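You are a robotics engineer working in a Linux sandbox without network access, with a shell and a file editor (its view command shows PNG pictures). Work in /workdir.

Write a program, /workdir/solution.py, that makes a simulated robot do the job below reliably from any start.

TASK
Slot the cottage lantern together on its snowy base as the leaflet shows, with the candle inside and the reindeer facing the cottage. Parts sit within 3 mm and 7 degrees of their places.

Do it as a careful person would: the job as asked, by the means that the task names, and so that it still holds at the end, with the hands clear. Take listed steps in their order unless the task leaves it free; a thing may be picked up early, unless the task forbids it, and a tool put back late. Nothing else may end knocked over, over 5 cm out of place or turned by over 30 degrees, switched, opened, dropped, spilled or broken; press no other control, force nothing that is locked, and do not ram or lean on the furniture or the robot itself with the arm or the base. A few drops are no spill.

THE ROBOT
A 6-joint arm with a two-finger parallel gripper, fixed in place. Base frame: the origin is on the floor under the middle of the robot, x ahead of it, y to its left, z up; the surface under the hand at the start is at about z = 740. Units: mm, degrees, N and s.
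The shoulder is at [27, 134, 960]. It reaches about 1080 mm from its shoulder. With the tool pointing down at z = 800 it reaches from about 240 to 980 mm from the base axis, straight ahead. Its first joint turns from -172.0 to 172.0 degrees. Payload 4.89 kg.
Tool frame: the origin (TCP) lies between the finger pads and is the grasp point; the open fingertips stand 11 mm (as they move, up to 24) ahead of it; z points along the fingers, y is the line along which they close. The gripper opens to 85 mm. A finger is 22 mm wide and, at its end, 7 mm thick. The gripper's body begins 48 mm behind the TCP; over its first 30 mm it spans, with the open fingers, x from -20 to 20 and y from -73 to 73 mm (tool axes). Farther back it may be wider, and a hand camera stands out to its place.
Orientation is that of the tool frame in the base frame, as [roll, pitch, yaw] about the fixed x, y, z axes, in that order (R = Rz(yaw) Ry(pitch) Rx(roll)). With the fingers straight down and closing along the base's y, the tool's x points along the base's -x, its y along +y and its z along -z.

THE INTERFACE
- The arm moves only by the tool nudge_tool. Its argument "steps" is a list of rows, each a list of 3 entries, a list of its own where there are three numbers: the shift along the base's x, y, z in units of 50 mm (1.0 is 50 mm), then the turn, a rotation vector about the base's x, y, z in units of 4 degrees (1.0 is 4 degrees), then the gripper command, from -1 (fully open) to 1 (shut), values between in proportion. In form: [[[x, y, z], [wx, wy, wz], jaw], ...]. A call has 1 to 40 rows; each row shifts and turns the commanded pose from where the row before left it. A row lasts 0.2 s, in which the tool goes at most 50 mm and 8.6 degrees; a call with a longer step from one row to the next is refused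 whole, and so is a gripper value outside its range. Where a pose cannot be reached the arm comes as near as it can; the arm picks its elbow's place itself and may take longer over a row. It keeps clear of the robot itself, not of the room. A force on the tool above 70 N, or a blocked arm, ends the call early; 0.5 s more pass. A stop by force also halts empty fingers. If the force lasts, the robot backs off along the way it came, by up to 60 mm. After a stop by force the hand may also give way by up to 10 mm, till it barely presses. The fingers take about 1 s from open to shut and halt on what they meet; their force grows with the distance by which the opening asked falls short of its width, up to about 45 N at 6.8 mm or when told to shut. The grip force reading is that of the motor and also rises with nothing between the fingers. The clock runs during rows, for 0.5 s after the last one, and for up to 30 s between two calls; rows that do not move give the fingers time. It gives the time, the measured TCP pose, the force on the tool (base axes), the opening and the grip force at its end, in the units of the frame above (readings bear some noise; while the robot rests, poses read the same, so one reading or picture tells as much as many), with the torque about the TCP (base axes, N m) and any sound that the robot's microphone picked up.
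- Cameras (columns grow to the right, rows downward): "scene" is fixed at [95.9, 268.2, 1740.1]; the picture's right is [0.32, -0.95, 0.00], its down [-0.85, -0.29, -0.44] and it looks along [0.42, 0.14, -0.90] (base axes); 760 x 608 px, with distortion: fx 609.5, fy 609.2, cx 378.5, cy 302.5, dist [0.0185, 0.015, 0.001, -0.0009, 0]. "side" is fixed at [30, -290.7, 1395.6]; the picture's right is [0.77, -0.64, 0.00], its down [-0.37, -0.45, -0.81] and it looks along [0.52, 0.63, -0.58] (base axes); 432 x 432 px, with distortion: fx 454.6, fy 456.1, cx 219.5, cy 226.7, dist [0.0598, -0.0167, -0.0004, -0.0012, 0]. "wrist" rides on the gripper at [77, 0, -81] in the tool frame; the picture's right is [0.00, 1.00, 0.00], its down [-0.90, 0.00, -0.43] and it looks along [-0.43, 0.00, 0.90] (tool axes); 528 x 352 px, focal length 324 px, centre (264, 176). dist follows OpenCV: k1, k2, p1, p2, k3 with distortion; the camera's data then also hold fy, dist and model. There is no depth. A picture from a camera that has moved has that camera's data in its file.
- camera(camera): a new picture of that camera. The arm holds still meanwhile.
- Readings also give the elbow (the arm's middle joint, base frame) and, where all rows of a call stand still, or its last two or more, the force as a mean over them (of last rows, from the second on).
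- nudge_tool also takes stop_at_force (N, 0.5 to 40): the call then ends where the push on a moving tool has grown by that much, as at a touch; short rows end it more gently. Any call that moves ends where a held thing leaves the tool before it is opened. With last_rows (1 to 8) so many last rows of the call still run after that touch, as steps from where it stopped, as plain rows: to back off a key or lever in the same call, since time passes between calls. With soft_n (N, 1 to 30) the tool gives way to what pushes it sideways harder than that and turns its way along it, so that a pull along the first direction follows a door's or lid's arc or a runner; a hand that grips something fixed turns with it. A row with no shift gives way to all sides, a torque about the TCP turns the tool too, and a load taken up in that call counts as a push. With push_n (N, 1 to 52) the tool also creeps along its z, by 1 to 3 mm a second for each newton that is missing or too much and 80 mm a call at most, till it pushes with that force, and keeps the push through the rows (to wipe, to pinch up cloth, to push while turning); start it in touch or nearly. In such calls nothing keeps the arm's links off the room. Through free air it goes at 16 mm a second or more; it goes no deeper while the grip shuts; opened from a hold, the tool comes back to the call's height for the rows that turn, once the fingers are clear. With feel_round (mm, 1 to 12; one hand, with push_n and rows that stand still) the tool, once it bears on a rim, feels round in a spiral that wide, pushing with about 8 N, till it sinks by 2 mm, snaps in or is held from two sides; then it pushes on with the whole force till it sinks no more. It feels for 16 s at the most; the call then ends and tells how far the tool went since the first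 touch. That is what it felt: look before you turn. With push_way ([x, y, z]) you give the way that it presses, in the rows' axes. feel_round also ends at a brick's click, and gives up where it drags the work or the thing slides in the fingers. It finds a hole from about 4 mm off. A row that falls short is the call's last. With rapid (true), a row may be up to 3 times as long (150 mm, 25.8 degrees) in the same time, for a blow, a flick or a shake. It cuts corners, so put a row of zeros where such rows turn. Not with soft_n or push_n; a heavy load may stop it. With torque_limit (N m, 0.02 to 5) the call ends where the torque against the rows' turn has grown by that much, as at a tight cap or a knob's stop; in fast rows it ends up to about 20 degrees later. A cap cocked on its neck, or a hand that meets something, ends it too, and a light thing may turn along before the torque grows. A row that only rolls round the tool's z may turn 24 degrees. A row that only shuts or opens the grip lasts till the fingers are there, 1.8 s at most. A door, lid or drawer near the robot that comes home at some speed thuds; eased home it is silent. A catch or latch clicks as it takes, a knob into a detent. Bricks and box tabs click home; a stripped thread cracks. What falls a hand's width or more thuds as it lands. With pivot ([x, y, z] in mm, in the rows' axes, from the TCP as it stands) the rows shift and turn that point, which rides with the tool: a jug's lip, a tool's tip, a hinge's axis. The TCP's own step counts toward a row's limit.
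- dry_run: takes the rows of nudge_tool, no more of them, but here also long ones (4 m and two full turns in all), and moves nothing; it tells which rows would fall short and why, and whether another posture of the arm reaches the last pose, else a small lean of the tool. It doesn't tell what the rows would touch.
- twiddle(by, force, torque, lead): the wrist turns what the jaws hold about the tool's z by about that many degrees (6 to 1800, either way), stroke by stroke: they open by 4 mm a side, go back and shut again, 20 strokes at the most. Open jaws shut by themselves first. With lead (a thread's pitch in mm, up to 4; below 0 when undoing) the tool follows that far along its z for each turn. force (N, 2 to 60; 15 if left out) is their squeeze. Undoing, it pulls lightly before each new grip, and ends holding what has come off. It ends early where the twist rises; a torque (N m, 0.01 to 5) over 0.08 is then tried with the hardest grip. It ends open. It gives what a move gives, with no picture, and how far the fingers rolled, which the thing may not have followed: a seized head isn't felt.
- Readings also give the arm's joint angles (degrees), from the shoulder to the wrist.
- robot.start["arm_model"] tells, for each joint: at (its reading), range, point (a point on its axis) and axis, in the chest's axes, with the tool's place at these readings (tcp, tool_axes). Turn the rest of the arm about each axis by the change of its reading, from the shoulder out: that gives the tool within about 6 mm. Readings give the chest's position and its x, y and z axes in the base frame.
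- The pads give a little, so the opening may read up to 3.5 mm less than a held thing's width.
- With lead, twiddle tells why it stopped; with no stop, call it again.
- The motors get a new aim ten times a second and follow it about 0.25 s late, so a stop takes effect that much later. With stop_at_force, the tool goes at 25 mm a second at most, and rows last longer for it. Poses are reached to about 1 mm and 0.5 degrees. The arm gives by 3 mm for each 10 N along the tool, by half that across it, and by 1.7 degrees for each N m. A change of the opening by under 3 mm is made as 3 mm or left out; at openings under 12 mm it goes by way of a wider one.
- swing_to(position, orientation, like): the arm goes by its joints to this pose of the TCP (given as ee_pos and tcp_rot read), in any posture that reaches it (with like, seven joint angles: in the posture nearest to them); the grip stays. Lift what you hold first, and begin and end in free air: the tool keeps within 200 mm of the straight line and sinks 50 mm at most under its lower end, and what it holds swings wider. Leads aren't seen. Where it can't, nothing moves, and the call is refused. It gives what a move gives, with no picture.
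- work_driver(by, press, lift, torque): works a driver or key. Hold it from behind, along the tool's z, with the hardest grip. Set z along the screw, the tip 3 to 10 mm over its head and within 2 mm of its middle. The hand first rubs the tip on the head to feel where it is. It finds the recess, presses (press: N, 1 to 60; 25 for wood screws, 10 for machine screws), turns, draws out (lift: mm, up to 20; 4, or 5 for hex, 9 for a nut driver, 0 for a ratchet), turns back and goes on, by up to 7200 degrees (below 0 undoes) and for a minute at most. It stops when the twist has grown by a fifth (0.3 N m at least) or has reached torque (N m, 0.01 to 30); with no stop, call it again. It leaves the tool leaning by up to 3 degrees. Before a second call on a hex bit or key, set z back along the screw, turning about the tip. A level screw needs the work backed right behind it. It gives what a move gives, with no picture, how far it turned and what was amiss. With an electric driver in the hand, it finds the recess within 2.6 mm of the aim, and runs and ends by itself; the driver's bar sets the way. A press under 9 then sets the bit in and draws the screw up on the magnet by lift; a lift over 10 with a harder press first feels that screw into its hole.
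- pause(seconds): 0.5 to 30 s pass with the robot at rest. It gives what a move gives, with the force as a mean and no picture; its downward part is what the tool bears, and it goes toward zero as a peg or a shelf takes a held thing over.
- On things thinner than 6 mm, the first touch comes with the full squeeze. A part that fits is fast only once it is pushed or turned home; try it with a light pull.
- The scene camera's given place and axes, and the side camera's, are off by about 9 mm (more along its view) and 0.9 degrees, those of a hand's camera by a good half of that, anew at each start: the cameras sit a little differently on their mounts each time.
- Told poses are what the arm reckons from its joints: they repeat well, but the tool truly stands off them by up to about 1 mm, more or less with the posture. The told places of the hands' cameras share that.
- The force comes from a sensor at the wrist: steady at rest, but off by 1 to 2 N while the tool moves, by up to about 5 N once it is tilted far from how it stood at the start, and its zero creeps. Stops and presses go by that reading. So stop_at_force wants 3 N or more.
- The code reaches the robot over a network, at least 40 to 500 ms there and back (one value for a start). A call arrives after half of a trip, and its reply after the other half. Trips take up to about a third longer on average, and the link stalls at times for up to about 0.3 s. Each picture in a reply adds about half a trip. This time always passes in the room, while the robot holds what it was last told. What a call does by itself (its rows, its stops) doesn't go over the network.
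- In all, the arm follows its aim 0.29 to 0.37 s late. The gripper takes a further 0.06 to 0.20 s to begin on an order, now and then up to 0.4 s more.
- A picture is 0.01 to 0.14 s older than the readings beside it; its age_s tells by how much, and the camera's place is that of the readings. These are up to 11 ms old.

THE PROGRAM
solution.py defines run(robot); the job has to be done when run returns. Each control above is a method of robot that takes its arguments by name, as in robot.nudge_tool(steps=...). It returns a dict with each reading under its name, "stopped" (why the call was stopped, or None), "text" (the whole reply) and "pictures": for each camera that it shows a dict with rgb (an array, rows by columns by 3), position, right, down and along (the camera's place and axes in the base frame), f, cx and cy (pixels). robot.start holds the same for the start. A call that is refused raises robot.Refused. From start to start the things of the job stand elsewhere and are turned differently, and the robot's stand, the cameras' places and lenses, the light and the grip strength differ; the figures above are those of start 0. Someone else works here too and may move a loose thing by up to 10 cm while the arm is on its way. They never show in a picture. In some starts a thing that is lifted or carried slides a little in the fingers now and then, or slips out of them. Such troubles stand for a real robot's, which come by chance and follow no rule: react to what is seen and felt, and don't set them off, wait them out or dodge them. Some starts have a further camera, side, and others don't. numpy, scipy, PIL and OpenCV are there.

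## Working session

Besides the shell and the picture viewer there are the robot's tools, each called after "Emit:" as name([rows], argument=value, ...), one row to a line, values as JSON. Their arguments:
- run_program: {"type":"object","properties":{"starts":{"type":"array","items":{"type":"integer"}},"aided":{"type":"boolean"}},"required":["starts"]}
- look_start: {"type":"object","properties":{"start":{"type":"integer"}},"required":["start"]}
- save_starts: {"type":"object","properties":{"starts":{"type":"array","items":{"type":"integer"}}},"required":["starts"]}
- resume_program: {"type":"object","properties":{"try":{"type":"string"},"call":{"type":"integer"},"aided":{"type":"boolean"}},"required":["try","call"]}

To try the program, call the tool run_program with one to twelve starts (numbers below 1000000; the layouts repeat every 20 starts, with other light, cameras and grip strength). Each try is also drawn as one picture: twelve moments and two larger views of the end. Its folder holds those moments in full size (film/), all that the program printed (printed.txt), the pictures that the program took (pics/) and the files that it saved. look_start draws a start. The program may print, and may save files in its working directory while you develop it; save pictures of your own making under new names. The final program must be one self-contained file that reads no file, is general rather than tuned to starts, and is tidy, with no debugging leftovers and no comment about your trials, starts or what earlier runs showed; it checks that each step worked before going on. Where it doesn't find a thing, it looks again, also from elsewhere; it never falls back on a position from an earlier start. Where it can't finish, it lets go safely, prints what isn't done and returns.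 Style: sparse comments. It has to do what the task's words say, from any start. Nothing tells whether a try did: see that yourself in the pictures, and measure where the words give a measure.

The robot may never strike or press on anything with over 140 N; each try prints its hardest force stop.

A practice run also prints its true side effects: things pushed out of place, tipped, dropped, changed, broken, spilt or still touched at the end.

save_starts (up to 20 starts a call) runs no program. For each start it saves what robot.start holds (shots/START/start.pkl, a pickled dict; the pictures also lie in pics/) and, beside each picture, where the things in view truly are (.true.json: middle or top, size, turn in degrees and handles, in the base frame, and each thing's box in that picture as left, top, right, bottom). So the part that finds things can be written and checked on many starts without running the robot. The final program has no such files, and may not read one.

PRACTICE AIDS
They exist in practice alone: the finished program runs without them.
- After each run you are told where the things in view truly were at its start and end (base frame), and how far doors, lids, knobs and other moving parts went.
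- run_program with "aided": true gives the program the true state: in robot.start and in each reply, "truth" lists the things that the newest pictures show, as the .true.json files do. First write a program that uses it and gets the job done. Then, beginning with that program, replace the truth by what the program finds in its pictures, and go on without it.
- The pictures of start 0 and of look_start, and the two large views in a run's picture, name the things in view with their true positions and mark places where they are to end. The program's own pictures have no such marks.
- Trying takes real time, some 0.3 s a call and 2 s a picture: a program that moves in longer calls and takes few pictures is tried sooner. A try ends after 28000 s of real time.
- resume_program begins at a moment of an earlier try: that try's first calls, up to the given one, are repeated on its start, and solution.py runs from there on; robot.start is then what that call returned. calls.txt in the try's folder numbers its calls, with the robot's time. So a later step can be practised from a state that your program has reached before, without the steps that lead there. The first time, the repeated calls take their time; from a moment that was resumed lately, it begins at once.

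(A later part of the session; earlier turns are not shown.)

View /workdir/v/a.jpg

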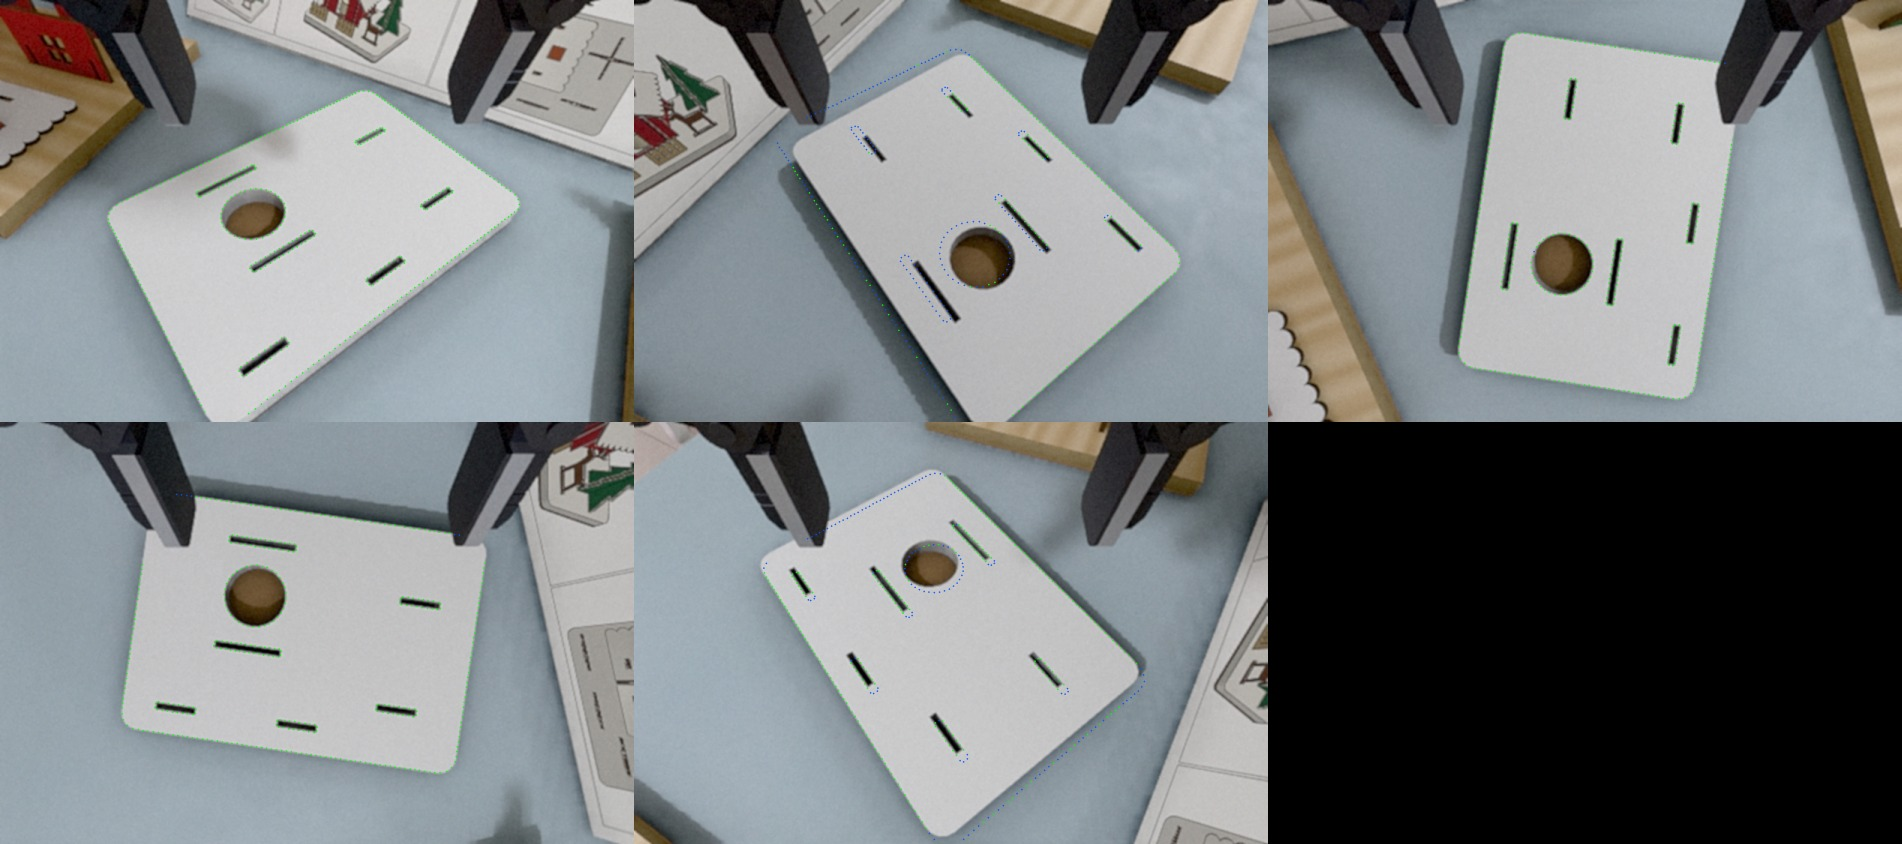

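```bash
cd /workdir/dev; wc -l *.py; cat build.sh; cat /tmp/sub.py; cat job.py
```

```text
    15 an1.py
    53 an2.py
    39 an3.py
    20 an4.py
    11 an5.py
    18 bt.py
    39 c1.py
    17 c2.py
    14 chain.py
   224 core.py
    47 cover.py
    21 dbg.py
    14 direct.py
    16 e1.py
    39 e2.py
    21 e3.py
    12 e4.py
    28 e5.py
    25 e6.py
    16 env.py
    13 f0.py
    16 f1.py
    18 f2.py
    16 f3.py
    31 f4.py
   162 finding.py
    14 grid.py
    31 inject.py
   526 job.py
    40 lib0.py
   173 parts.py
    12 r1.py
    32 r2.py
    25 resume.py
    45 s1.py
   219 scene.py
   241 shapes.py
    21 show.py
    14 slides.py
    24 t1.py
     7 t2.py
     8 t3.py
    12 t4.py
     6 t5.py
    16 t6.py
    11 t7.py
     9 t8.py
     9 t9.py
    19 truthful.py
   183 vision.py
    25 x1.py
    45 x2.py
    58 x3.py
     8 x4.py
    30 x5.py
  2808 total
cd /workdir/dev
cat core.py shapes.py vision.py finding.py parts.py scene.py job.py > ../solution.py
if [ "$1" = final ]; then grep -v '#D$' ../solution.py > /tmp/s.py; mv /tmp/s.py ../solution.py; else cat dbg.py $1 >> ../solution.py; fi
python3 -m py_compile ../solution.py && wc -l ../solution.py
def sub(f,a,b):
    f='/workdir/dev/'+f
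    s=open(f).read(); assert s.count(a)==1,(f,a,s.count(a)); open(f,'w').write(s.replace(a,b))


# ---------------------------------------------------------------- looking

LEVEL = (20, 20, 5, 0.1, 0.1, 5)
SIDES = [((-65, 48), (0, 55), (65, 48)), ((-100, 60), (-25, 45), (40, 70)), ((-40, 70), (25, 45), (100, 60))]


def looking(at, distance, azimuth, elevation):
    h, el = heading(azimuth), np.radians(elevation)
    z, x = np.cos(el) * h - np.sin(el) * EZ, np.cross(EZ, h)
    return pose(at - distance * z, np.array([x, np.cross(z, x), z]).T)


class Scout:
    """Takes the hand round the table and keeps the scene up to date. held: the load's pose in the tool frame."""

    def __init__(self, robot):
        self.robot, self.arm = robot, Arm(robot)
        self.scene = Scene(self.arm.kin)
        self.mount = np.eye(4)
        self.lens = inv(self.arm.T) @ place_of(robot.start["pictures"]["wrist"])
        self.pictures, self.surveys, self.calibrated = 1, 0, False
        self.load = self.held = None

    def look(self):
        reply = self.robot.camera(camera="wrist")
        picture = reply["pictures"]["wrist"]
        self.pictures += 1
        self.lens = self.lens @ twist(offset_of(inv(self.arm.T @ self.lens) @ place_of(picture)) / self.pictures)
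        view = View(picture, self.lens, self.arm.width, self.mount)
        record(self, reply, view)  #D
        return view

    def raised(self, tool, extra=0):
        """The pose lifted till the hand and its load pass over all the parts, and drawn into reach."""
        P = hand_shape(40).points
        if self.load:
            P = np.vstack([P, apply(self.held, self.load.shape.points)])
        tool = shifted(tool, EZ * max(0, self.scene.tallest(self.load) + 22 + extra - apply(tool, P)[:, 2].min()))
        while np.hypot(*tool[:2, 3]) > 600 and not self.arm.kin.reaches(tool):
            tool = shifted(tool, -15 * heading(bearing(tool[:3, 3])))
        return tool

    def go(self, goal):
        """Up, across and down."""
        bodies = [hand_shape(round(max(self.arm.width, 42.5 * (1 - self.arm.jaw))))]
        bodies += [self.load.shape.moved(self.held)] if self.load else []
        for extra in (0, 25, 70, 160):
            legs = [self.raised(T, extra) for T in (self.arm.aim, goal)]
            if all(self.scene.room(b, T, self.load) > 12 for T in self.arm.path(legs[0], legs[1:], 40, 20) for b in bodies):
                break
        if self.arm.meets_itself(*legs, goal) or not self.arm.reach(*legs, goal):
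            say("short", offset_of(goal)[:3], offset_of(inv(goal) @ self.arm.T), self.arm.q, self.arm.stopped)  #D
            self.scene.missed.append(goal)
            raise Trouble("the arm didn't get through")

    def watch(self, at, distance, wishes):
        """A picture from the first of these (azimuth, elevation) that is free, or None."""
        for azimuth, elevation in wishes:
            tool = looking(at, distance, azimuth, elevation) @ inv(self.lens)
            if self.scene.ease(tool) > 4 and self.scene.room(hand_shape(85), tool) > 20:
                self.arm.open(85)
                with contextlib.suppress(Trouble):
                    self.go(tool)
                    return self.look()

    def watch_round(self, at, distance, sides):
        """Pictures from these sides (turn from the arm's own, elevation), or from near them."""
        out = bearing(at)
        views = [self.watch(at, distance, [(out + k * turn, el - d) for k in (1, 0.5) for d in (0, 12, 22)]) for turn, el in sides]
        return [view for view in views if view]

    def watch_part(self, part, earlier):
        """A picture from where most of the part shows, away from the earlier ones."""
        def merit(wish):
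            cam = looking(part.centre, 230, *wish)
            fresh = all(cam[:3, 2] @ view.cam[:3, 2] < 0.9 for view in earlier)
            return self.scene.shows(part, cam[:3, 3]) * (fresh + 0.1) * (1 - abs(wrap(wish[0] - out)) / 500)

        out = bearing(part.centre)
        wishes = itertools.product(out + np.arange(-180, 180, 20), (45, 65))
        return self.watch(part.centre, 230, sorted(wishes, key=merit, reverse=True))

    def survey(self):
        """Pictures of the whole table, each time from other places."""
        turn = (0, 10, -10)[self.surveys % 3]
        self.surveys += 1
        views = [self.watch(radius * heading(a + turn) + self.scene.table * EZ, 470, [(a + turn, el - d) for d in (0, 8, 16)])
                 for radius, el, azimuths in ((470, 80, (-12, 20, 52)), (760, 66, (52, 30, 8, -14))) for a in azimuths]
        return [view for view in views if view]

    def find_base(self, views):
        scene, base = self.scene, self.scene.base

        def built(T):
            return [(p.shape, T @ inv(base.T) @ p.T) for p in scene.parts if p.placed]

        poses = [T @ S for T in self.scene.top.scan(BASE, 16, views, range(0, 180, 3), 12) for S in (np.eye(4), HALF_TURN)]
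        rough = [fit(BASE, T, views, LEVEL, built(T), (8, 5, 4)) for T in poses + ([] if base.T is None else [base.T])]
        for guess in sorted(rough, key=lambda m: -m.worth)[:4]:
            say("base guess", offset_of(guess.T), round(guess.worth, 1))  #D
            close = self.watch_round(guess.T[:3, 3], 280, [(0, 65)])
            for S in (np.eye(4), HALF_TURN) if close else ():
                match = locate(BASE, guess.T @ S, close, (14, 14, 8, 0, 0, 4), LEVEL, built(guess.T @ S))
                say("  close", round(match.share, 2), match.count)  #D
                if match.share > 0.78 and match.count > 80:
                    return scene.shift(base, match.T)
        raise Trouble("the base wasn't found")

    def calibrate(self):
        base = self.scene.base
        views = self.watch_round(base.T[:3, 3], 230, ((0, 52), (-90, 64), (-45, 90), (45, 90), (90, 64)))
        pairs = [(locate(BASE, base.T, [view], (10, 10, 10, 0, 0, 3), [20] * 6), view) for view in views]
        say("cal", [round(m.share, 2) for m, _ in pairs])  #D
        if len(pairs) < 3 or min(match.share for match, _ in pairs) < 0.7:
            raise Trouble("the base didn't show well from all sides")
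        base.T = calibrate(*zip(*pairs), self.mount)
        self.scene.table = self.scene.top.z = base.T[2, 3] - 16
        self.calibrated = True
        say("mount", offset_of(self.mount), "base", offset_of(base.T))  #D

    def find_board(self, board, views):
        """The plates in its racks tell which board it is and which way round it lies."""
        racked = [p for p in self.scene.parts if p.rack and p.rack[0] is board and not p.placed]

        def shares(T):
            return [fit(p.shape, T @ pose(p.rack[1]), views, (1, 1, 0.2, 0.3, 0.3, 0.5), [(BOARD, T)]).share for p in racked]

        for guess in self.scene.top.scan(BOARD, 15, views, range(0, 180, 2), 16) if racked else ():
            T = fit(BOARD, guess, views, (20, 20, 0.2, 0.1, 0.1, 5), (), (8, 5, 3, 2)).T
            for S in (T, T @ HALF_TURN):
                say("  rack", board.name, offset_of(S)[[0, 1, 5]], [round(s, 2) for s in shares(S)])  #D
                if np.median(shares(S)) > 0.6:
                    board.T = S
                    for part in racked:
                        part.T = S @ pose(part.rack[1])
                    return
        if board.T is None:
            raise Trouble("the %s wasn't found" % board.name)

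    def take_stock(self):
        """Surveys the table and finds whatever isn't known or has moved."""
        scene, views = self.scene, self.survey()

        def gone(thing):
            return thing.T is None or fit(thing.shape, thing.T, views, [1] * 6, scene.around(thing.centre, thing)).share < 0.5

        self.scene.top = Table(views, scene.table)
        if gone(scene.leaflet):
            poses = self.scene.top.scan(LEAFLET, 0, views, range(-180, 0, 2), 8)
            scene.leaflet.T = max((fit(LEAFLET, T, views, LEVEL, (), (8, 5, 4)) for T in poses), key=lambda m: m.worth).T
        self.find_base(views)
        if not self.calibrated:
            self.calibrate()
        for board in filter(gone, scene.boards):
            self.find_board(board, views)
        for part in scene.parts:
            if not part.rack and not part.placed and gone(part):
                part.T = None
        for spot in self.scene.top.spots(views, [scene.boards, [scene.base]], scene.known()):
            missing = [p for p in scene.parts if p.T is None]
            if missing and all(p.T is None or np.linalg.norm(p.centre - spot) > 30 for p in scene.parts):
                self.identify(missing, spot, self.watch_round(spot, 270, SIDES[(self.surveys - 1) % 3]))

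    def identify(self, parts, spot, views):
        """Notes which of the parts, if any, rests at the spot."""
        scene = self.scene
        matches = [find_at(p.shape, spot, views, scene.around(spot), functools.partial(scene.gap, p)) for p in parts]
        match, part = max(zip(matches, parts), key=lambda o: o[0].worth)
        say("  spot", spot, *["%s %.2f/%d" % (p.name, m.share, m.count) for m, p in zip(matches, parts)])  #D
        if match.share > 0.68 and match.worth > 4.2:
            part.T = match.T
            say("  found", part.name, offset_of(part.T), round(tilt_of(part.T)), err(part))  #D

    def search(self, part):
        """Looks for a part round the place where it was last, also up on the cottage, then all over the table."""
        scene = self.scene
        if part.T is not None:
            site, part.T = np.r_[part.centre[:2], scene.table + 8], None
            views = self.watch_round(site, 300, SIDES[(self.surveys - 1) % 3])
            spots = self.scene.top.spots(views, [scene.boards, [scene.base]], scene.known()) if views else []
            for spot in [p for p in spots if np.linalg.norm(p - site) < 130][:3] + [site + h * EZ for h in (0, 45, 85)]:
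                if part.T is None:
                    self.identify([part], spot, views)
        if part.T is None:
            self.take_stock()
        if part.T is None:
            raise Trouble("it wasn't found")

    def track(self, host, views, span):
        """Renews the pose of the base or of a board; False if it plainly isn't there."""
        others = self.scene.around(host.centre, host)
        match = follow(host.shape, host.T, views, (span, span, 0, 0, 0, span / 2), (5, 5, 0.3, 0.05, 0.05, 3), others)
        say("  " + host.name, round(match.share, 2), match.count, offset_of(inv(host.T) @ match.T))  #D
        if match.share > 0.6 and match.count > 40:
            self.scene.shift(host, match.T)
        return match.share > 0.5 or match.count < 80

    def sight(self, part):
        """Close pictures in which the part's pose is refined, two of a fallen one; None if it isn't there."""
        scene, views, seen = self.scene, [], False
        spans = (8, 8, 4, 10, 10, 0) if part.is_roof else (8, 8, 8, 0, 0, 0) if part.shape is CANDLE else (8, 8, 4, 0, 0, 4)
        for _ in range(2):
            view = self.watch_part(part, views)
            if not view:
                break
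            views.append(view)
            if np.linalg.norm(part.centre - scene.base.centre) < 130:
                self.track(scene.base, views, 3)
            match = locate(part.shape, part.T, views, spans, part.slack(), scene.around(part.centre, part))
            say("  sight", round(match.share, 2), match.count, offset_of(inv(part.T) @ match.T))  #D
            if match.share > 0.6 and match.count > 30:
                part.T, seen = match.T, True
                if part.T[2, 2] > 0.995 or scene.at_home(part, part.T):
                    break
        return views if seen else None


# ---------------------------------------------------------------- building

ASIDES = [(0, 0.8), (0, -0.8), (1.5, 0), (-1.5, 0), (0, 1.6), (0, -1.6), (1.5, 0.8), (-1.5, -0.8), (3, 0), (-3, 0)]
PATIENCE = 8


class Builder(Scout):
    grip = origin = None

    def aim_at(self, T):
        return T @ inv(self.held)

    def pick(self, part, start, grip, views):
        arm, scene = self.arm, self.scene
        part.T, tool = start, start @ grip.G
        way, others = grip.way(tool), scene.around(part.centre, part)
        clear = (apply(start, part.shape.points) @ way).max() + 8 - (apply(tool, hand_shape(grip.width).points) @ way).min()
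        clear = max(clear, 55 * grip.pinch)
        arm.open(grip.opening)
        self.go(shifted(tool, clear * way))
        near = self.look()
        seen = locate(part.shape, start, views + [near], (2, 2, 0, 0, 0, 0), part.slack(), others).T
        say("  alone", round(fit(part.shape, seen, [near], part.slack(), others).share, 2))  #D
        if fit(part.shape, seen, [near], part.slack(), others).share < 0.4:
            raise Trouble("it isn't where it was")
        part.T = seen
        say("  near", offset_of(inv(start) @ part.T), "tilt", round(tilt_of(tool)), "grip", grip.width, grip.pinch, offset_of(grip.G)[:3])  #D
        tool = part.T @ grip.G
        down = arm.move(shifted(tool, (clear - 5) * way), shifted(tool, 4 * grip.pinch * way), step=5, rest=1, stop_at_force=8)
        if down and grip.pinch:
            arm.move(shifted(tool, -2.2 * EZ), step=0.6, stop_at_force=4)
            say("  pinch", bool(arm.stopped), arm.force, (arm.T - tool)[:3, 3], (arm.aim - tool)[:3, 3])  #D
            down = (arm.T - tool)[2, 3] < 1.5
        shut = grip.width - 4.5 if grip.pinch else 0
        if not down:
            scene.missed.append(tool)
        if not down or abs(arm.grip(shut) - grip.width + 0.4) > 2.5:
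            say("  missed", down, arm.width, offset_of(inv(tool) @ arm.T))  #D
            for other in part.spares if grip.pinch else ():
                other.cost += 5 * (other.width == grip.width) + 5 * (other is grip)
            arm.grip(grip.opening)
            arm.move(shifted(tool, clear * way), step=10)
            raise Trouble("the fingers didn't get hold of it")
        say("  grip", arm.width, "force", arm.force, "err", offset_of(inv(tool) @ arm.T))  #D
        self.held = twist(offset_of(inv(arm.T) @ part.T @ grip.G) * [1, 0, 1, 0, 1, 0]) @ inv(grip.G)
        self.load, self.grip, self.origin, arm.least = part, grip, part.righted(), max(arm.width - 2.5, shut + 1)
        free = self.origin @ inv(part.T) @ arm.aim
        out = shifted(free, scene.way_out(part, self.origin, grip))
        say("  out", offset_of(inv(arm.aim) @ free), (out - free)[:3, 3], arm.force)  #D
        if not arm.move(free, out, shifted(out, 50 * EZ), step=8):
            raise Trouble("it is stuck")

    def release(self):
        arm, self.load = self.arm, None
        arm.least = None
        arm.move(shifted(arm.aim, EZ * max(0, (arm.T - arm.aim)[2, 3] - 0.5)))
        arm.grip(self.grip.opening)
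        arm.move(shifted(arm.aim, 50 * self.grip.way(arm.aim)), step=10)

    def track_load(self, view):
        """Follows the load as it slides or turns between the pads. Held by its faces, a plate shows too little."""
        part = self.load
        part.T = view.tool @ self.held
        if self.grip.width > 10:
            shape, others = part.shape.moved(self.held), self.scene.around(part.centre, part)
            spans = (4, 0, 4, 0, 60, 0) if self.grip.pinch else (14, 0, 14, 0, 8, 0)
            match = follow(shape, view.tool, [view], spans, (6, 0.4, 6, 0.5, 8, 0.5), others)
            say("  load", round(match.share, 2), match.count, offset_of(inv(view.tool) @ match.T))  #D
            if match.share > 0.55:
                part.T = match.T @ self.held
                self.held = inv(view.tool) @ part.T

    def check_on(self, host, span):
        """A picture that renews the poses of the load and of what it is to go into; None if that isn't there."""
        view = self.look()
        self.track_load(view)
        return view if self.track(host, [view], span) else None

    def put(self, part, host, place):
        """Brings the load to a place on the base or on a board, and lets go; False if it doesn't go in."""
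        depth, snag = (part.depth, part.snag) if host is self.scene.base else (TAB, 8.5)
        roof = part.is_roof and host is self.scene.base
        T = host.T @ place @ pose((-15, 0, 70)) if roof else shifted(host.T @ place, (depth + 35) * EZ)
        self.go(self.raised(self.aim_at(T)))
        view = self.check_on(host, 6)
        if not view or not (self.seat_roof(part, place, view) if roof else self.seat(part, host, place, depth, snag)):
            return False
        part.T = host.T @ place
        self.release()
        return True

    def seat(self, part, host, place, depth, snag):
        """Lowers the part by touch. The highest stop tells how far it has slid in the fingers."""
        arm = self.arm
        across = (host.T @ place)[:3, 2 if part.is_roof else 1]

        def tool(height, aside=(0, 0)):
            return self.aim_at(shifted(host.T @ place, np.array([*aside, height]) @ [np.cross(across, EZ), across, EZ]))

        def height():
            return (arm.T - tool(0))[2, 3]

        arm.reach(tool(depth + 35), step=20)
        if not arm.move(tool(depth + 10), step=3, stop_at_force=5):
            arm.move(shifted(arm.aim, (depth + 4) * EZ), step=5)
        self.check_on(host, 2)
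        highest, short = depth, depth < 20
        for aside in [(0, 0)] + [(0, 4), (0, 0)] * short + ASIDES:
            arm.reach(tool(height(), aside), step=10)
            e0 = offset_of(inv(host.T @ place) @ arm.T @ self.held)  #D
            if short or arm.move(tool(8, aside), step=2.5, stop_at_force=8):
                arm.move(tool(-4, aside), step=1.2, stop_at_force=6 if self.grip.pinch else 12)
            say("  seat", aside, e0, "->", offset_of(inv(host.T @ place) @ arm.T @ self.held), "F", arm.force, bool(arm.stopped))  #D
            highest = max(highest, height())
            if height() < snag + highest - depth:
                return True
            arm.move(shifted(arm.aim, (depth + 6) * EZ), step=6)
            if self.grip.pinch:
                self.check_on(host, 2)
        return False

    def seat_roof(self, part, place, view):
        """The slots leave half a millimetre along the ridge, so the roof is steered by the gables' tabs."""
        arm, scene = self.arm, self.scene
        marks = [p for p in scene.parts if p.placed and (p.is_roof or p.shape in (DOOR_GABLE, WINDOW_GABLE))]
        for bias in (0, 0.4, -0.4, 0, 0.8, -0.8):
            seat = scene.base.T @ place
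            for mark in marks:
                spans = (1, 2, 0, 0, 0, 0) if mark.is_roof else (0, 0, 0, 2, 0, 0)
                sigma = (1, 2, 1, 0.5, 0.5, 1) if mark.is_roof else (0.4, 0.4, 0.2, 1.5, 0.2, 1)
                mark.T = locate(mark.shape, scene.base.T @ mark.place, [view], spans, sigma, scene.around(mark.centre, mark)).T
            tabs = [max(apply(inv(seat) @ gable.T, [(23.6, 0, 82.9), (-23.6, 0, 82.9)]), key=lambda p: p[0]) for gable in marks[:2]]
            say("  tabs", np.round(tabs, 2).tolist())  #D
            seat = seat @ pose((np.mean(tabs, axis=0) + 16 * EX) * [1, 1, 0])
            hover = np.array([-4.1, bias, 11])
            arm.reach(self.aim_at(seat @ pose((-3, 0, 25))), self.aim_at(seat @ pose(hover)), step=15)
            miss = self.line_up(part, marks, seat, hover)
            entered = shifted(arm.aim, -7.45 * EZ - seat[:3, :3] @ (miss * [1, 0, 1]))
            arm.move(entered, shifted(entered, -9 * seat[:3, 2]), step=0.8, stop_at_force=12)
            say("  seat", bias, offset_of(inv(seat) @ arm.T @ self.held), "F", arm.force, bool(arm.stopped))  #D
            if (inv(seat) @ arm.T @ self.held)[2, 3] < part.snag:
                return True
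            arm.move(shifted(arm.aim, 8 * EZ), step=2)
            arm.reach(self.aim_at(seat @ pose((-5, 0, 50))), step=15)
            view = self.check_on(scene.base, 2) or view
        return False

    def line_up(self, roof, marks, seat, hover):
        """Brings the roof's slots over the tabs; the last tenths come from rolling the hand, which is finer."""
        arm, slots, roll = self.arm, np.array([-16, 0, -4]), 0
        house = Shape(*(s.moved(inv(seat) @ mark.T) for mark in marks for s in mark.shape.solids))
        others = [(p.shape, p.T) for p in self.scene.parts if p.placed and p not in marks]
        for _ in range(7):
            view = self.look()
            self.track_load(view)
            seen = fit(house, seat, [view], (0.3, 1, 0.3, 0.05, 0.05, 0.05), others + [(roof.shape, roof.T)])
            miss = apply(inv(seen.T) @ roof.T, slots) - slots - hover
            say("  miss", round(seen.share, 2), seen.count, np.round(miss, 2).tolist(), roll)  #D
            near = abs(miss[0]) < 1.5 and abs(miss[2]) < 2
            if near and abs(miss[1]) < 0.22:
                return miss
            lever = inv(self.held)[2, 3] + 4
            turn, shift = -np.degrees(miss[1] / lever), np.zeros(3)
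            if not near or abs(roll + turn) > 1.3:
                turn, shift = -roll, -seat[:3, :3] @ (miss - [0, np.radians(roll) * lever, 0])
            roll += turn
            arm.move(pose(arm.aim[:3, 3] + shift, rot(seat[:3, 0] * turn) @ arm.aim[:3, :3]), rest=1)
        return np.zeros(3)

    def set_down(self, *wished):
        """Leaves the load in a rack or on a free spot, as upright as the grip allows, or else where it came from."""
        arm, scene, part = self.arm, self.scene, self.load
        arm.move(self.raised(arm.aim))
        self.track_load(self.look())
        for poses, slotted in itertools.chain(wished, scene.rests(part)):
            rest = scene.easiest(poses, Grip(inv(self.held), self.grip.width, pinch=self.grip.pinch), part)[0]
            say("  rest", len(poses), slotted, rest is not None and (offset_of(rest), round(tilt_of(rest @ inv(self.held)))))  #D
            if rest is not None and not slotted:
                break
            board = rest is not None and min(scene.boards, key=lambda b: np.linalg.norm((b.T - rest)[:3, 3]))
            if board and self.put(part, board, inv(board.T) @ rest):
                return
        rest = self.origin if rest is None else rest
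        self.go(self.aim_at(shifted(rest, 35 * EZ)))
        self.track_load(self.look())
        arm.reach(self.aim_at(shifted(rest, 30 * EZ)))
        if arm.move(self.aim_at(shifted(rest, 5 * EZ)), step=2, stop_at_force=4):
            arm.move(self.aim_at(shifted(rest, -6 * EZ)), step=0.7, stop_at_force=4)
        say("  down", offset_of(inv(rest) @ arm.T @ self.held), arm.force, bool(arm.stopped))  #D
        part.T = shifted(rest, -EZ)
        self.release()

    def advance(self, part, views):
        """Puts the part in its place or, if no grip allows that, where it can be gripped better."""
        scene, base = self.scene, self.scene.base
        plan = scene.last_move(part)
        if plan:
            start, grip, place = plan
            place = inv(base.T) @ place
            self.pick(part, start, grip, views)
            if not self.put(part, base, place):
                raise Trouble("it didn't go in")
            return
        detour = scene.detour(part, list(scene.rests(part)))
        if not detour:
            return self.nudge(part)
        (start, grip, rest), slotted = detour
        self.pick(part, start, grip, views)
        self.set_down(([rest], slotted))

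    def nudge(self, part, length=45):
        """Pushes a part out of a corner."""
        arm = self.arm
        tool, way = self.scene.stroke(part, length)
        arm.open(0)
        self.go(shifted(tool, 60 * EZ))
        if arm.move(tool, step=4, stop_at_force=5) or (arm.T - tool)[2, 3] < 2:
            arm.move(shifted(arm.aim, (length + 6) * way), step=3, stop_at_force=6)
        say("  nudge", way, round(tilt_of(tool)), (arm.T - tool)[:3, 3], bool(arm.stopped))  #D
        part.T = shifted(part.T, way * (way @ (arm.T - tool)[:3, 3] - 6))
        arm.move(shifted(arm.aim, -4 * way), shifted(arm.aim, 60 * EZ - 4 * way), step=10)

    def recover(self, part):
        """After a step that failed: frees the hand and renews what may have changed."""
        arm = self.arm
        if self.load and arm.least:
            self.set_down()
            self.take_stock()
        elif self.load:
            part.T, self.load = arm.T @ self.held, None
            arm.move(self.raised(arm.aim))
            self.search(part)

    def install(self, part):
        trouble, troubles = None, 0
        part.placed = False
        for _ in range(3 * PATIENCE):
            try:
                if self.load:
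                    self.recover(part)
                elif trouble and troubles % 3 == 0:
                    self.take_stock()
                trouble = None
                views = part.T is not None and self.sight(part)
                if not views:
                    self.search(part)
                elif self.scene.at_home(part, part.T):
                    part.T, part.placed = self.scene.base.T @ part.place, True
                    return
                else:
                    self.advance(part, views)
            except Trouble as error:
                trouble, troubles = error, troubles + 1
                print("%s: %s" % (part.name, trouble))
                say("TROUBLE", part.name, trouble)  #D
                if troubles == PATIENCE:
                    break
        raise Trouble("the %s isn't in its place" % part.name)

    def disturbed(self):
        """The outer parts that plainly aren't in their places any more; the roofs vouch for what is under them."""
        scene, found = self.scene, []
        views = self.watch_round(scene.base.T[:3, 3] + 35 * EZ, 260, ((-80, 50), (0, 45), (80, 50)))
        for part in scene.parts[5:] if views and self.track(scene.base, views, 3) else ():
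            match = fit(part.shape, part.T, views, part.slack(), scene.around(part.centre, part))
            say("  final", part.name, round(match.share, 2), match.count, offset_of(inv(scene.base.T @ part.place) @ match.T)[:3])  #D
            astray = np.linalg.norm((match.T - part.T)[:3, 3]) > 3.5
            if match.count > 100 and (astray or match.share < (0.65 if part.is_roof else 0.33)):
                found.append(part)
        return found

    def build(self):
        self.arm.move(shifted(self.arm.aim, EZ * max(0, 1070 - self.arm.aim[2, 3])))
        for tries_left in (2, 1, 0):
            try:
                self.take_stock()
                break
            except Trouble:
                if not tries_left:
                    raise
        for part in self.scene.parts:
            say("\n" + part.name)  #D
            self.install(part)
        for part in self.disturbed():
            self.install(part)

    def retire(self):
        """Puts down what is still held and takes the hand clear."""
        try:
            if self.load and self.arm.least:
                self.set_down()
        except Trouble:
            self.arm.least = None
            self.arm.grip(85)
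        self.load = None
        self.arm.move(self.raised(self.arm.aim, 60))


def run(robot):
    builder = Builder(robot)
    try:
        builder.build()
    except (Trouble, robot.Refused) as trouble:
        print("Stopped: %s. Not in place: %s." % (trouble, ", ".join(p.name for p in builder.scene.parts if not p.placed)))
    finally:  #D
        finish(builder)  #D
    builder.retire()
```

```bash
cd /workdir/dev; cat scene.py
```

```text
# ---------------------------------------------------------------- the table top

WORST = 70.0


def lean_cost(tool):
    return (tilt_of(tool) / 20) ** 2 if tool[2, 2] < -0.3 else np.inf


class Scene:
    """What stands where, and which poses of the hand are free."""

    def __init__(self, kin):
        self.kin, self.table, self.top, self.missed = kin, 740.0, None, []
        self.base, self.leaflet = Thing("base", BASE), Thing("leaflet", LEAFLET)
        self.boards = [Thing("wall board", WALL_BOARD), Thing("garden board", GARDEN_BOARD)]
        self.parts = kit(*self.boards)
        self.things = [self.base, self.leaflet] + self.boards + self.parts

    def known(self, *skip):
        return [t for t in self.things if t not in skip and t.T is not None]

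    def around(self, p, skip=None, reach=260):
        """The shapes and poses of the things near a point."""
        return [(t.shape, t.T) for t in self.known(skip) if np.linalg.norm(t.centre - p) < reach]

    def tallest(self, skip):
        tops = [apply(t.T, t.shape.points)[:, 2].max() for t in self.known(skip, self.leaflet)]
        return max(tops + [self.table + 105])

    def shift(self, host, T):
        for part in self.parts:
            if part.placed and host is self.base:
                part.T = T @ inv(host.T) @ part.T
        host.T = T

    def at_home(self, part, T):
        place = self.base.T @ part.place
        return np.linalg.norm((T - place)[:3, 3]) < 2.5 and part.shape.distance(place, apply(T, part.shape.points)).max() < 6

    def room(self, shape, T, *skip):
        """The gap between a shape and everything else, up to 30 mm."""
        P = apply(T, shape.points)
        gap = min(30.0, P[:, 2].min() - self.table)
        for thing in self.known(*skip):
            near = P[np.linalg.norm(P - thing.centre, axis=1) < thing.shape.radius + 30]
            if len(near):
                own = thing.shape.distance(thing.T, near).min()
                if own < 25:
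                    own = min(own, shape.distance(T, apply(thing.T, thing.shape.points)).min())
                gap = min(gap, own - (8 if thing is self.leaflet else 0))
        return gap

    def ease(self, tool):
        """How well the arm takes a pose, roughly in degrees; below 0 it can't."""
        q = self.kin.solve(tool)
        if q is None or any((np.abs(offset_of(inv(T) @ tool)) < (45, 45, 80, 10, 10, 20)).all() for T in self.missed):
            return -99.0
        joints = self.kin.forward(q)[1]
        ease = min(self.kin.margin(q), np.linalg.norm(joints[3:, :2], axis=1).min() / 14 - 12)
        if self.leaflet.T is not None:
            links = divided(joints[2:], 5)[:11]
            gaps = [t.shape.distance(t.T, links).min() - 15 * (t is self.leaflet) for t in self.known()]
            ease = min(ease, min(gaps + [links[:, 2].min() - self.table]) / 2 - 31)
            low, high = self.top.outline.min(0) + 60, self.top.outline.max(0) - 60
            if (joints[4:, :2] > high).any() or (joints[4:, 1] < low[1]).any():
                ease = min(ease, 2)  # there may be walls beyond the table
        return ease

    def gap(self, part, T):
        """How far a part at this pose would float, or be sunk into something."""
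        P = apply(T, part.shape.points)
        shared = max((t.shape.distance(t.T, P) < 1).mean() for t in self.known(part, self.base, *self.boards))
        return -30.0 if shared > 0.4 else self.room(part.shape, T, part, self.leaflet)

    def shows(self, part, eye):
        """How much of a part's edges can be told apart from this place."""
        P = apply(part.T, part.shape.shown(apply(inv(part.T), eye))[:, :3])
        rays = unit(P[unhidden(eye, P, self.around(part.centre, part))] - eye)
        return len(np.unique(np.round(rays * 80), axis=0))

    def strain(self, T, grip, part):
        """How awkward it is for the arm and the hand to come down on a part at this pose, or to leave it."""
        tool, gap = T @ grip.G, np.inf
        for i, (back, up) in enumerate(((0, 0), (0, 0), (12, 0), (30, 0), (55, 0), (55, 30), (55, 60))):
            hand = hand_shape(grip.opening if i else grip.width)
            gap = min(gap, self.room(hand, shifted(tool, back * grip.way(tool) + up * EZ), part))
            if gap < (-0.5 if grip.pinch else 0.5):
                return np.inf
        ease = min(self.ease(shifted(tool, h * EZ)) for h in (0, 70))
        return np.inf if ease < 0 else 0.6 * max(0, 4.5 - gap) ** 2 + 0.3 * max(0, 12 - ease)

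    def easiest(self, poses, grip, part, bound=WORST):
        best = None
        for T in poses:
            cost = lean_cost(T @ grip.G)
            if cost < bound:
                cost += self.strain(T, grip, part)
                if cost < bound:
                    best, bound = T, cost - 0.1
        return best, bound + 0.1

    def plan(self, part, choice, places):
        """The best way, with one of the grips, from the part's pose to one of the places: (pose, grip, place)."""
        starts, best, bound = part.alike(), None, WORST
        least = [[min(lean_cost(T @ g.G) for T in poses) for poses in (starts, places)] for g in choice]
        for grip, (a, b) in sorted(zip(choice, least), key=lambda o: o[0].cost + sum(o[1])):
            if grip.cost + a + b < bound and part.shape.distance(inv(grip.G), hand_shape(grip.width + 2).points).min() > 0.3:
                start, a = self.easiest(starts, grip, part, bound - grip.cost - b)
                if start is not None:
                    place, b = self.easiest(places, grip, part, bound - grip.cost - a)
                    if place is not None:
                        best, bound = (start, grip, place), grip.cost + a + b - 0.2
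        return best

    def last_move(self, part):
        places = [self.base.T @ part.place @ S for S in part.turns]
        return self.plan(part, part.holds, places) or part.depth == TAB and self.plan(part, part.spares, places)

    def detour(self, part, rests):
        """A plan to a rest from which the part gets to its place, at once or by way of handier rests; slotted or not."""
        now = part.T
        for rank, (poses, slotted) in enumerate(rests):
            tried = now
            for _ in range(5):
                poses = [T for T in poses if not any(part.is_near(T @ S, tried) for S in part.turns)]
                plan = poses and self.plan(part, part.spares, poses)
                if not plan:
                    break
                part.T = tried = plan[2]
                onward = self.last_move(part) or self.detour(part, rests[:rank])
                part.T = now
                if onward:
                    return plan, slotted

    def way_out(self, part, T, grip):
        """The first shift of a gripped part: upward, or aside where something overhangs it."""
        tool, hand = T @ grip.G, hand_shape(grip.width)

        def merit(d):
            route = ([d / 2] if d[2] < 10 else []) + [d + h * EZ for h in range(0, 110, 15)]
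            return min(min(3, self.room(part.shape, shifted(T, s), part), self.room(hand, shifted(tool, s), part))
                       for s in route) - 0.02 * np.linalg.norm(d)

        up = 16 * lift_of(tool)
        return up if merit(up) > 1 else max([up] + [8 * EZ + d * heading(a) for d in (15, 40) for a in range(0, 360, 45)], key=merit)

    def stroke(self, part, length):
        """A push with the shut fingers toward where a grip has room: the hand's first pose and the direction."""
        hand, P = hand_shape(0), apply(part.T, part.shape.points)
        handy = sorted(part.spares, key=lambda g: g.cost + lean_cost(part.T @ g.G))[:40:3]

        def merit(way):
            free, best = 0, -np.inf
            for far in length * np.array([0.25, 0.6, 1, 1.5, 2, 2.5, 3]):
                T = shifted(part.T, far * way)
                free = min(free, self.room(part.shape, shifted(T, 4 * EZ), part))
                if far % length == 0:
                    gripping = max(self.room(hand_shape(g.opening), T @ g.G, part) for g in handy)
                    best = max(best, 4 * free + min(gripping, 2) + 0.2 * self.room(part.shape, shifted(T, 30 * EZ), part)
                               - 0.01 * far - 0.04 * max(120, abs(np.hypot(*T[:2, 3]) - 620)))
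            return best

        leans = [np.zeros(3)] + [k * heading(a) for k in (20, 40) for a in range(0, 360, 60)]
        for way in sorted(map(heading, range(0, 360, 20)), key=merit, reverse=True)[:9]:
            axes = np.array([way, np.cross(EZ, way), EZ])
            Q = (P - part.centre) @ axes.T
            for aside, lean, yaw, depth in itertools.product((0, 14, -14, 28, -28), leans, range(0, 360, 90), (12, 7, 3.3)):
                band = Q[np.abs(Q[:, 1] - aside) < 5]
                if len(band):
                    R = rot(lean) @ rot(EZ * (bearing(way) + yaw)) @ DOWN
                    H = hand.points @ (axes @ R).T
                    tip, end = (H[H[:, 2] < H[:, 2].min() + d] for d in (2, depth + 7))
                    rear = band[band[:, 0] < band[:, 0].min() + 3]
                    at = np.r_[rear[:, 0].min() - 6, aside, rear[:, 2].max() - depth]
                    tool = pose(part.centre + (at - [end[:, 0].max(), tip[:, 1].mean(), tip[:, 2].min()]) @ axes, R)
                    route = [k * way for k in (0, length + 6, length / 2)] + [h * EZ + k * way for h in (30, 60) for k in (0, length)]
                    if (all(self.room(hand, shifted(tool, d), part) > 0.3 for d in route)
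                            and min(hand.distance(shifted(tool, h * EZ), P).min() for h in (0, 20, 40)) > 2 and self.ease(tool) > 0):
                        return tool, way
        raise Trouble("neither a grip nor a push reaches it")

    def free_spots(self, part):
        """Roomy places on the fronts of the boards, or on the table between the things."""
        things = self.known(part)
        hull = cv2.convexHull(np.float32(np.vstack([apply(t.T, t.shape.points) for t in things])[:, :2]))
        spots = [apply(board.T, (x, -60, 0)) for board in self.boards for x in (-70, 0, 70)]
        spots += [np.r_[p, self.table] for p in GRID[::12, ::12].reshape(-1, 2) if cv2.pointPolygonTest(hull, tuple(p), False) > 0]

        def merit(p):
            near = [t for t in things if t not in self.boards or p[2] < self.table + 5]
            room = min(t.shape.distance(t.T, [p + 8 * EZ, p + 40 * EZ]).min() for t in near)
            return min(room, 100) - 0.1 * abs(np.hypot(*p[:2]) - 620) - 0.04 * np.linalg.norm(p - part.centre)

        best = []
        for p in sorted(spots, key=merit, reverse=True):
            if len(best) < 5 and all(np.linalg.norm(p - q) > 60 for q in best):
                best.append(p)
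        return best

    def rests(self, part):
        """For each way in which the part can wait: its poses in the free slots, or just over the free spots."""
        spots = self.free_spots(part)
        for attitudes, slotted in part.attitudes():
            poses = []
            for R in attitudes:
                P = part.shape.points @ R.T
                foot = P[P[:, 2] < P[:, 2].min() + TAB - 0.5] if slotted else P
                low, high = foot.min(0), foot.max(0)
                if slotted:
                    sites = [board.T @ pose((x, y, -TAB)) @ S for board in self.boards for x, y, n in board.shape.slots
                             for S in (np.eye(4), HALF_TURN) if n > (high - low)[0] + 0.3]
                else:
                    sites = [pose(p + EZ, rot(EZ * yaw)) for p in spots for yaw in range(0, 360, 30)]
                poses += [T @ pose(-np.r_[(low + high)[:2] / 2, low[2]], R) for T in sites]
            lift, gap = (TAB + 6, 5) if slotted else (8, 8)
            yield [T for T in poses if self.room(part.shape, shifted(T, lift * EZ), part) > gap], slotted
```

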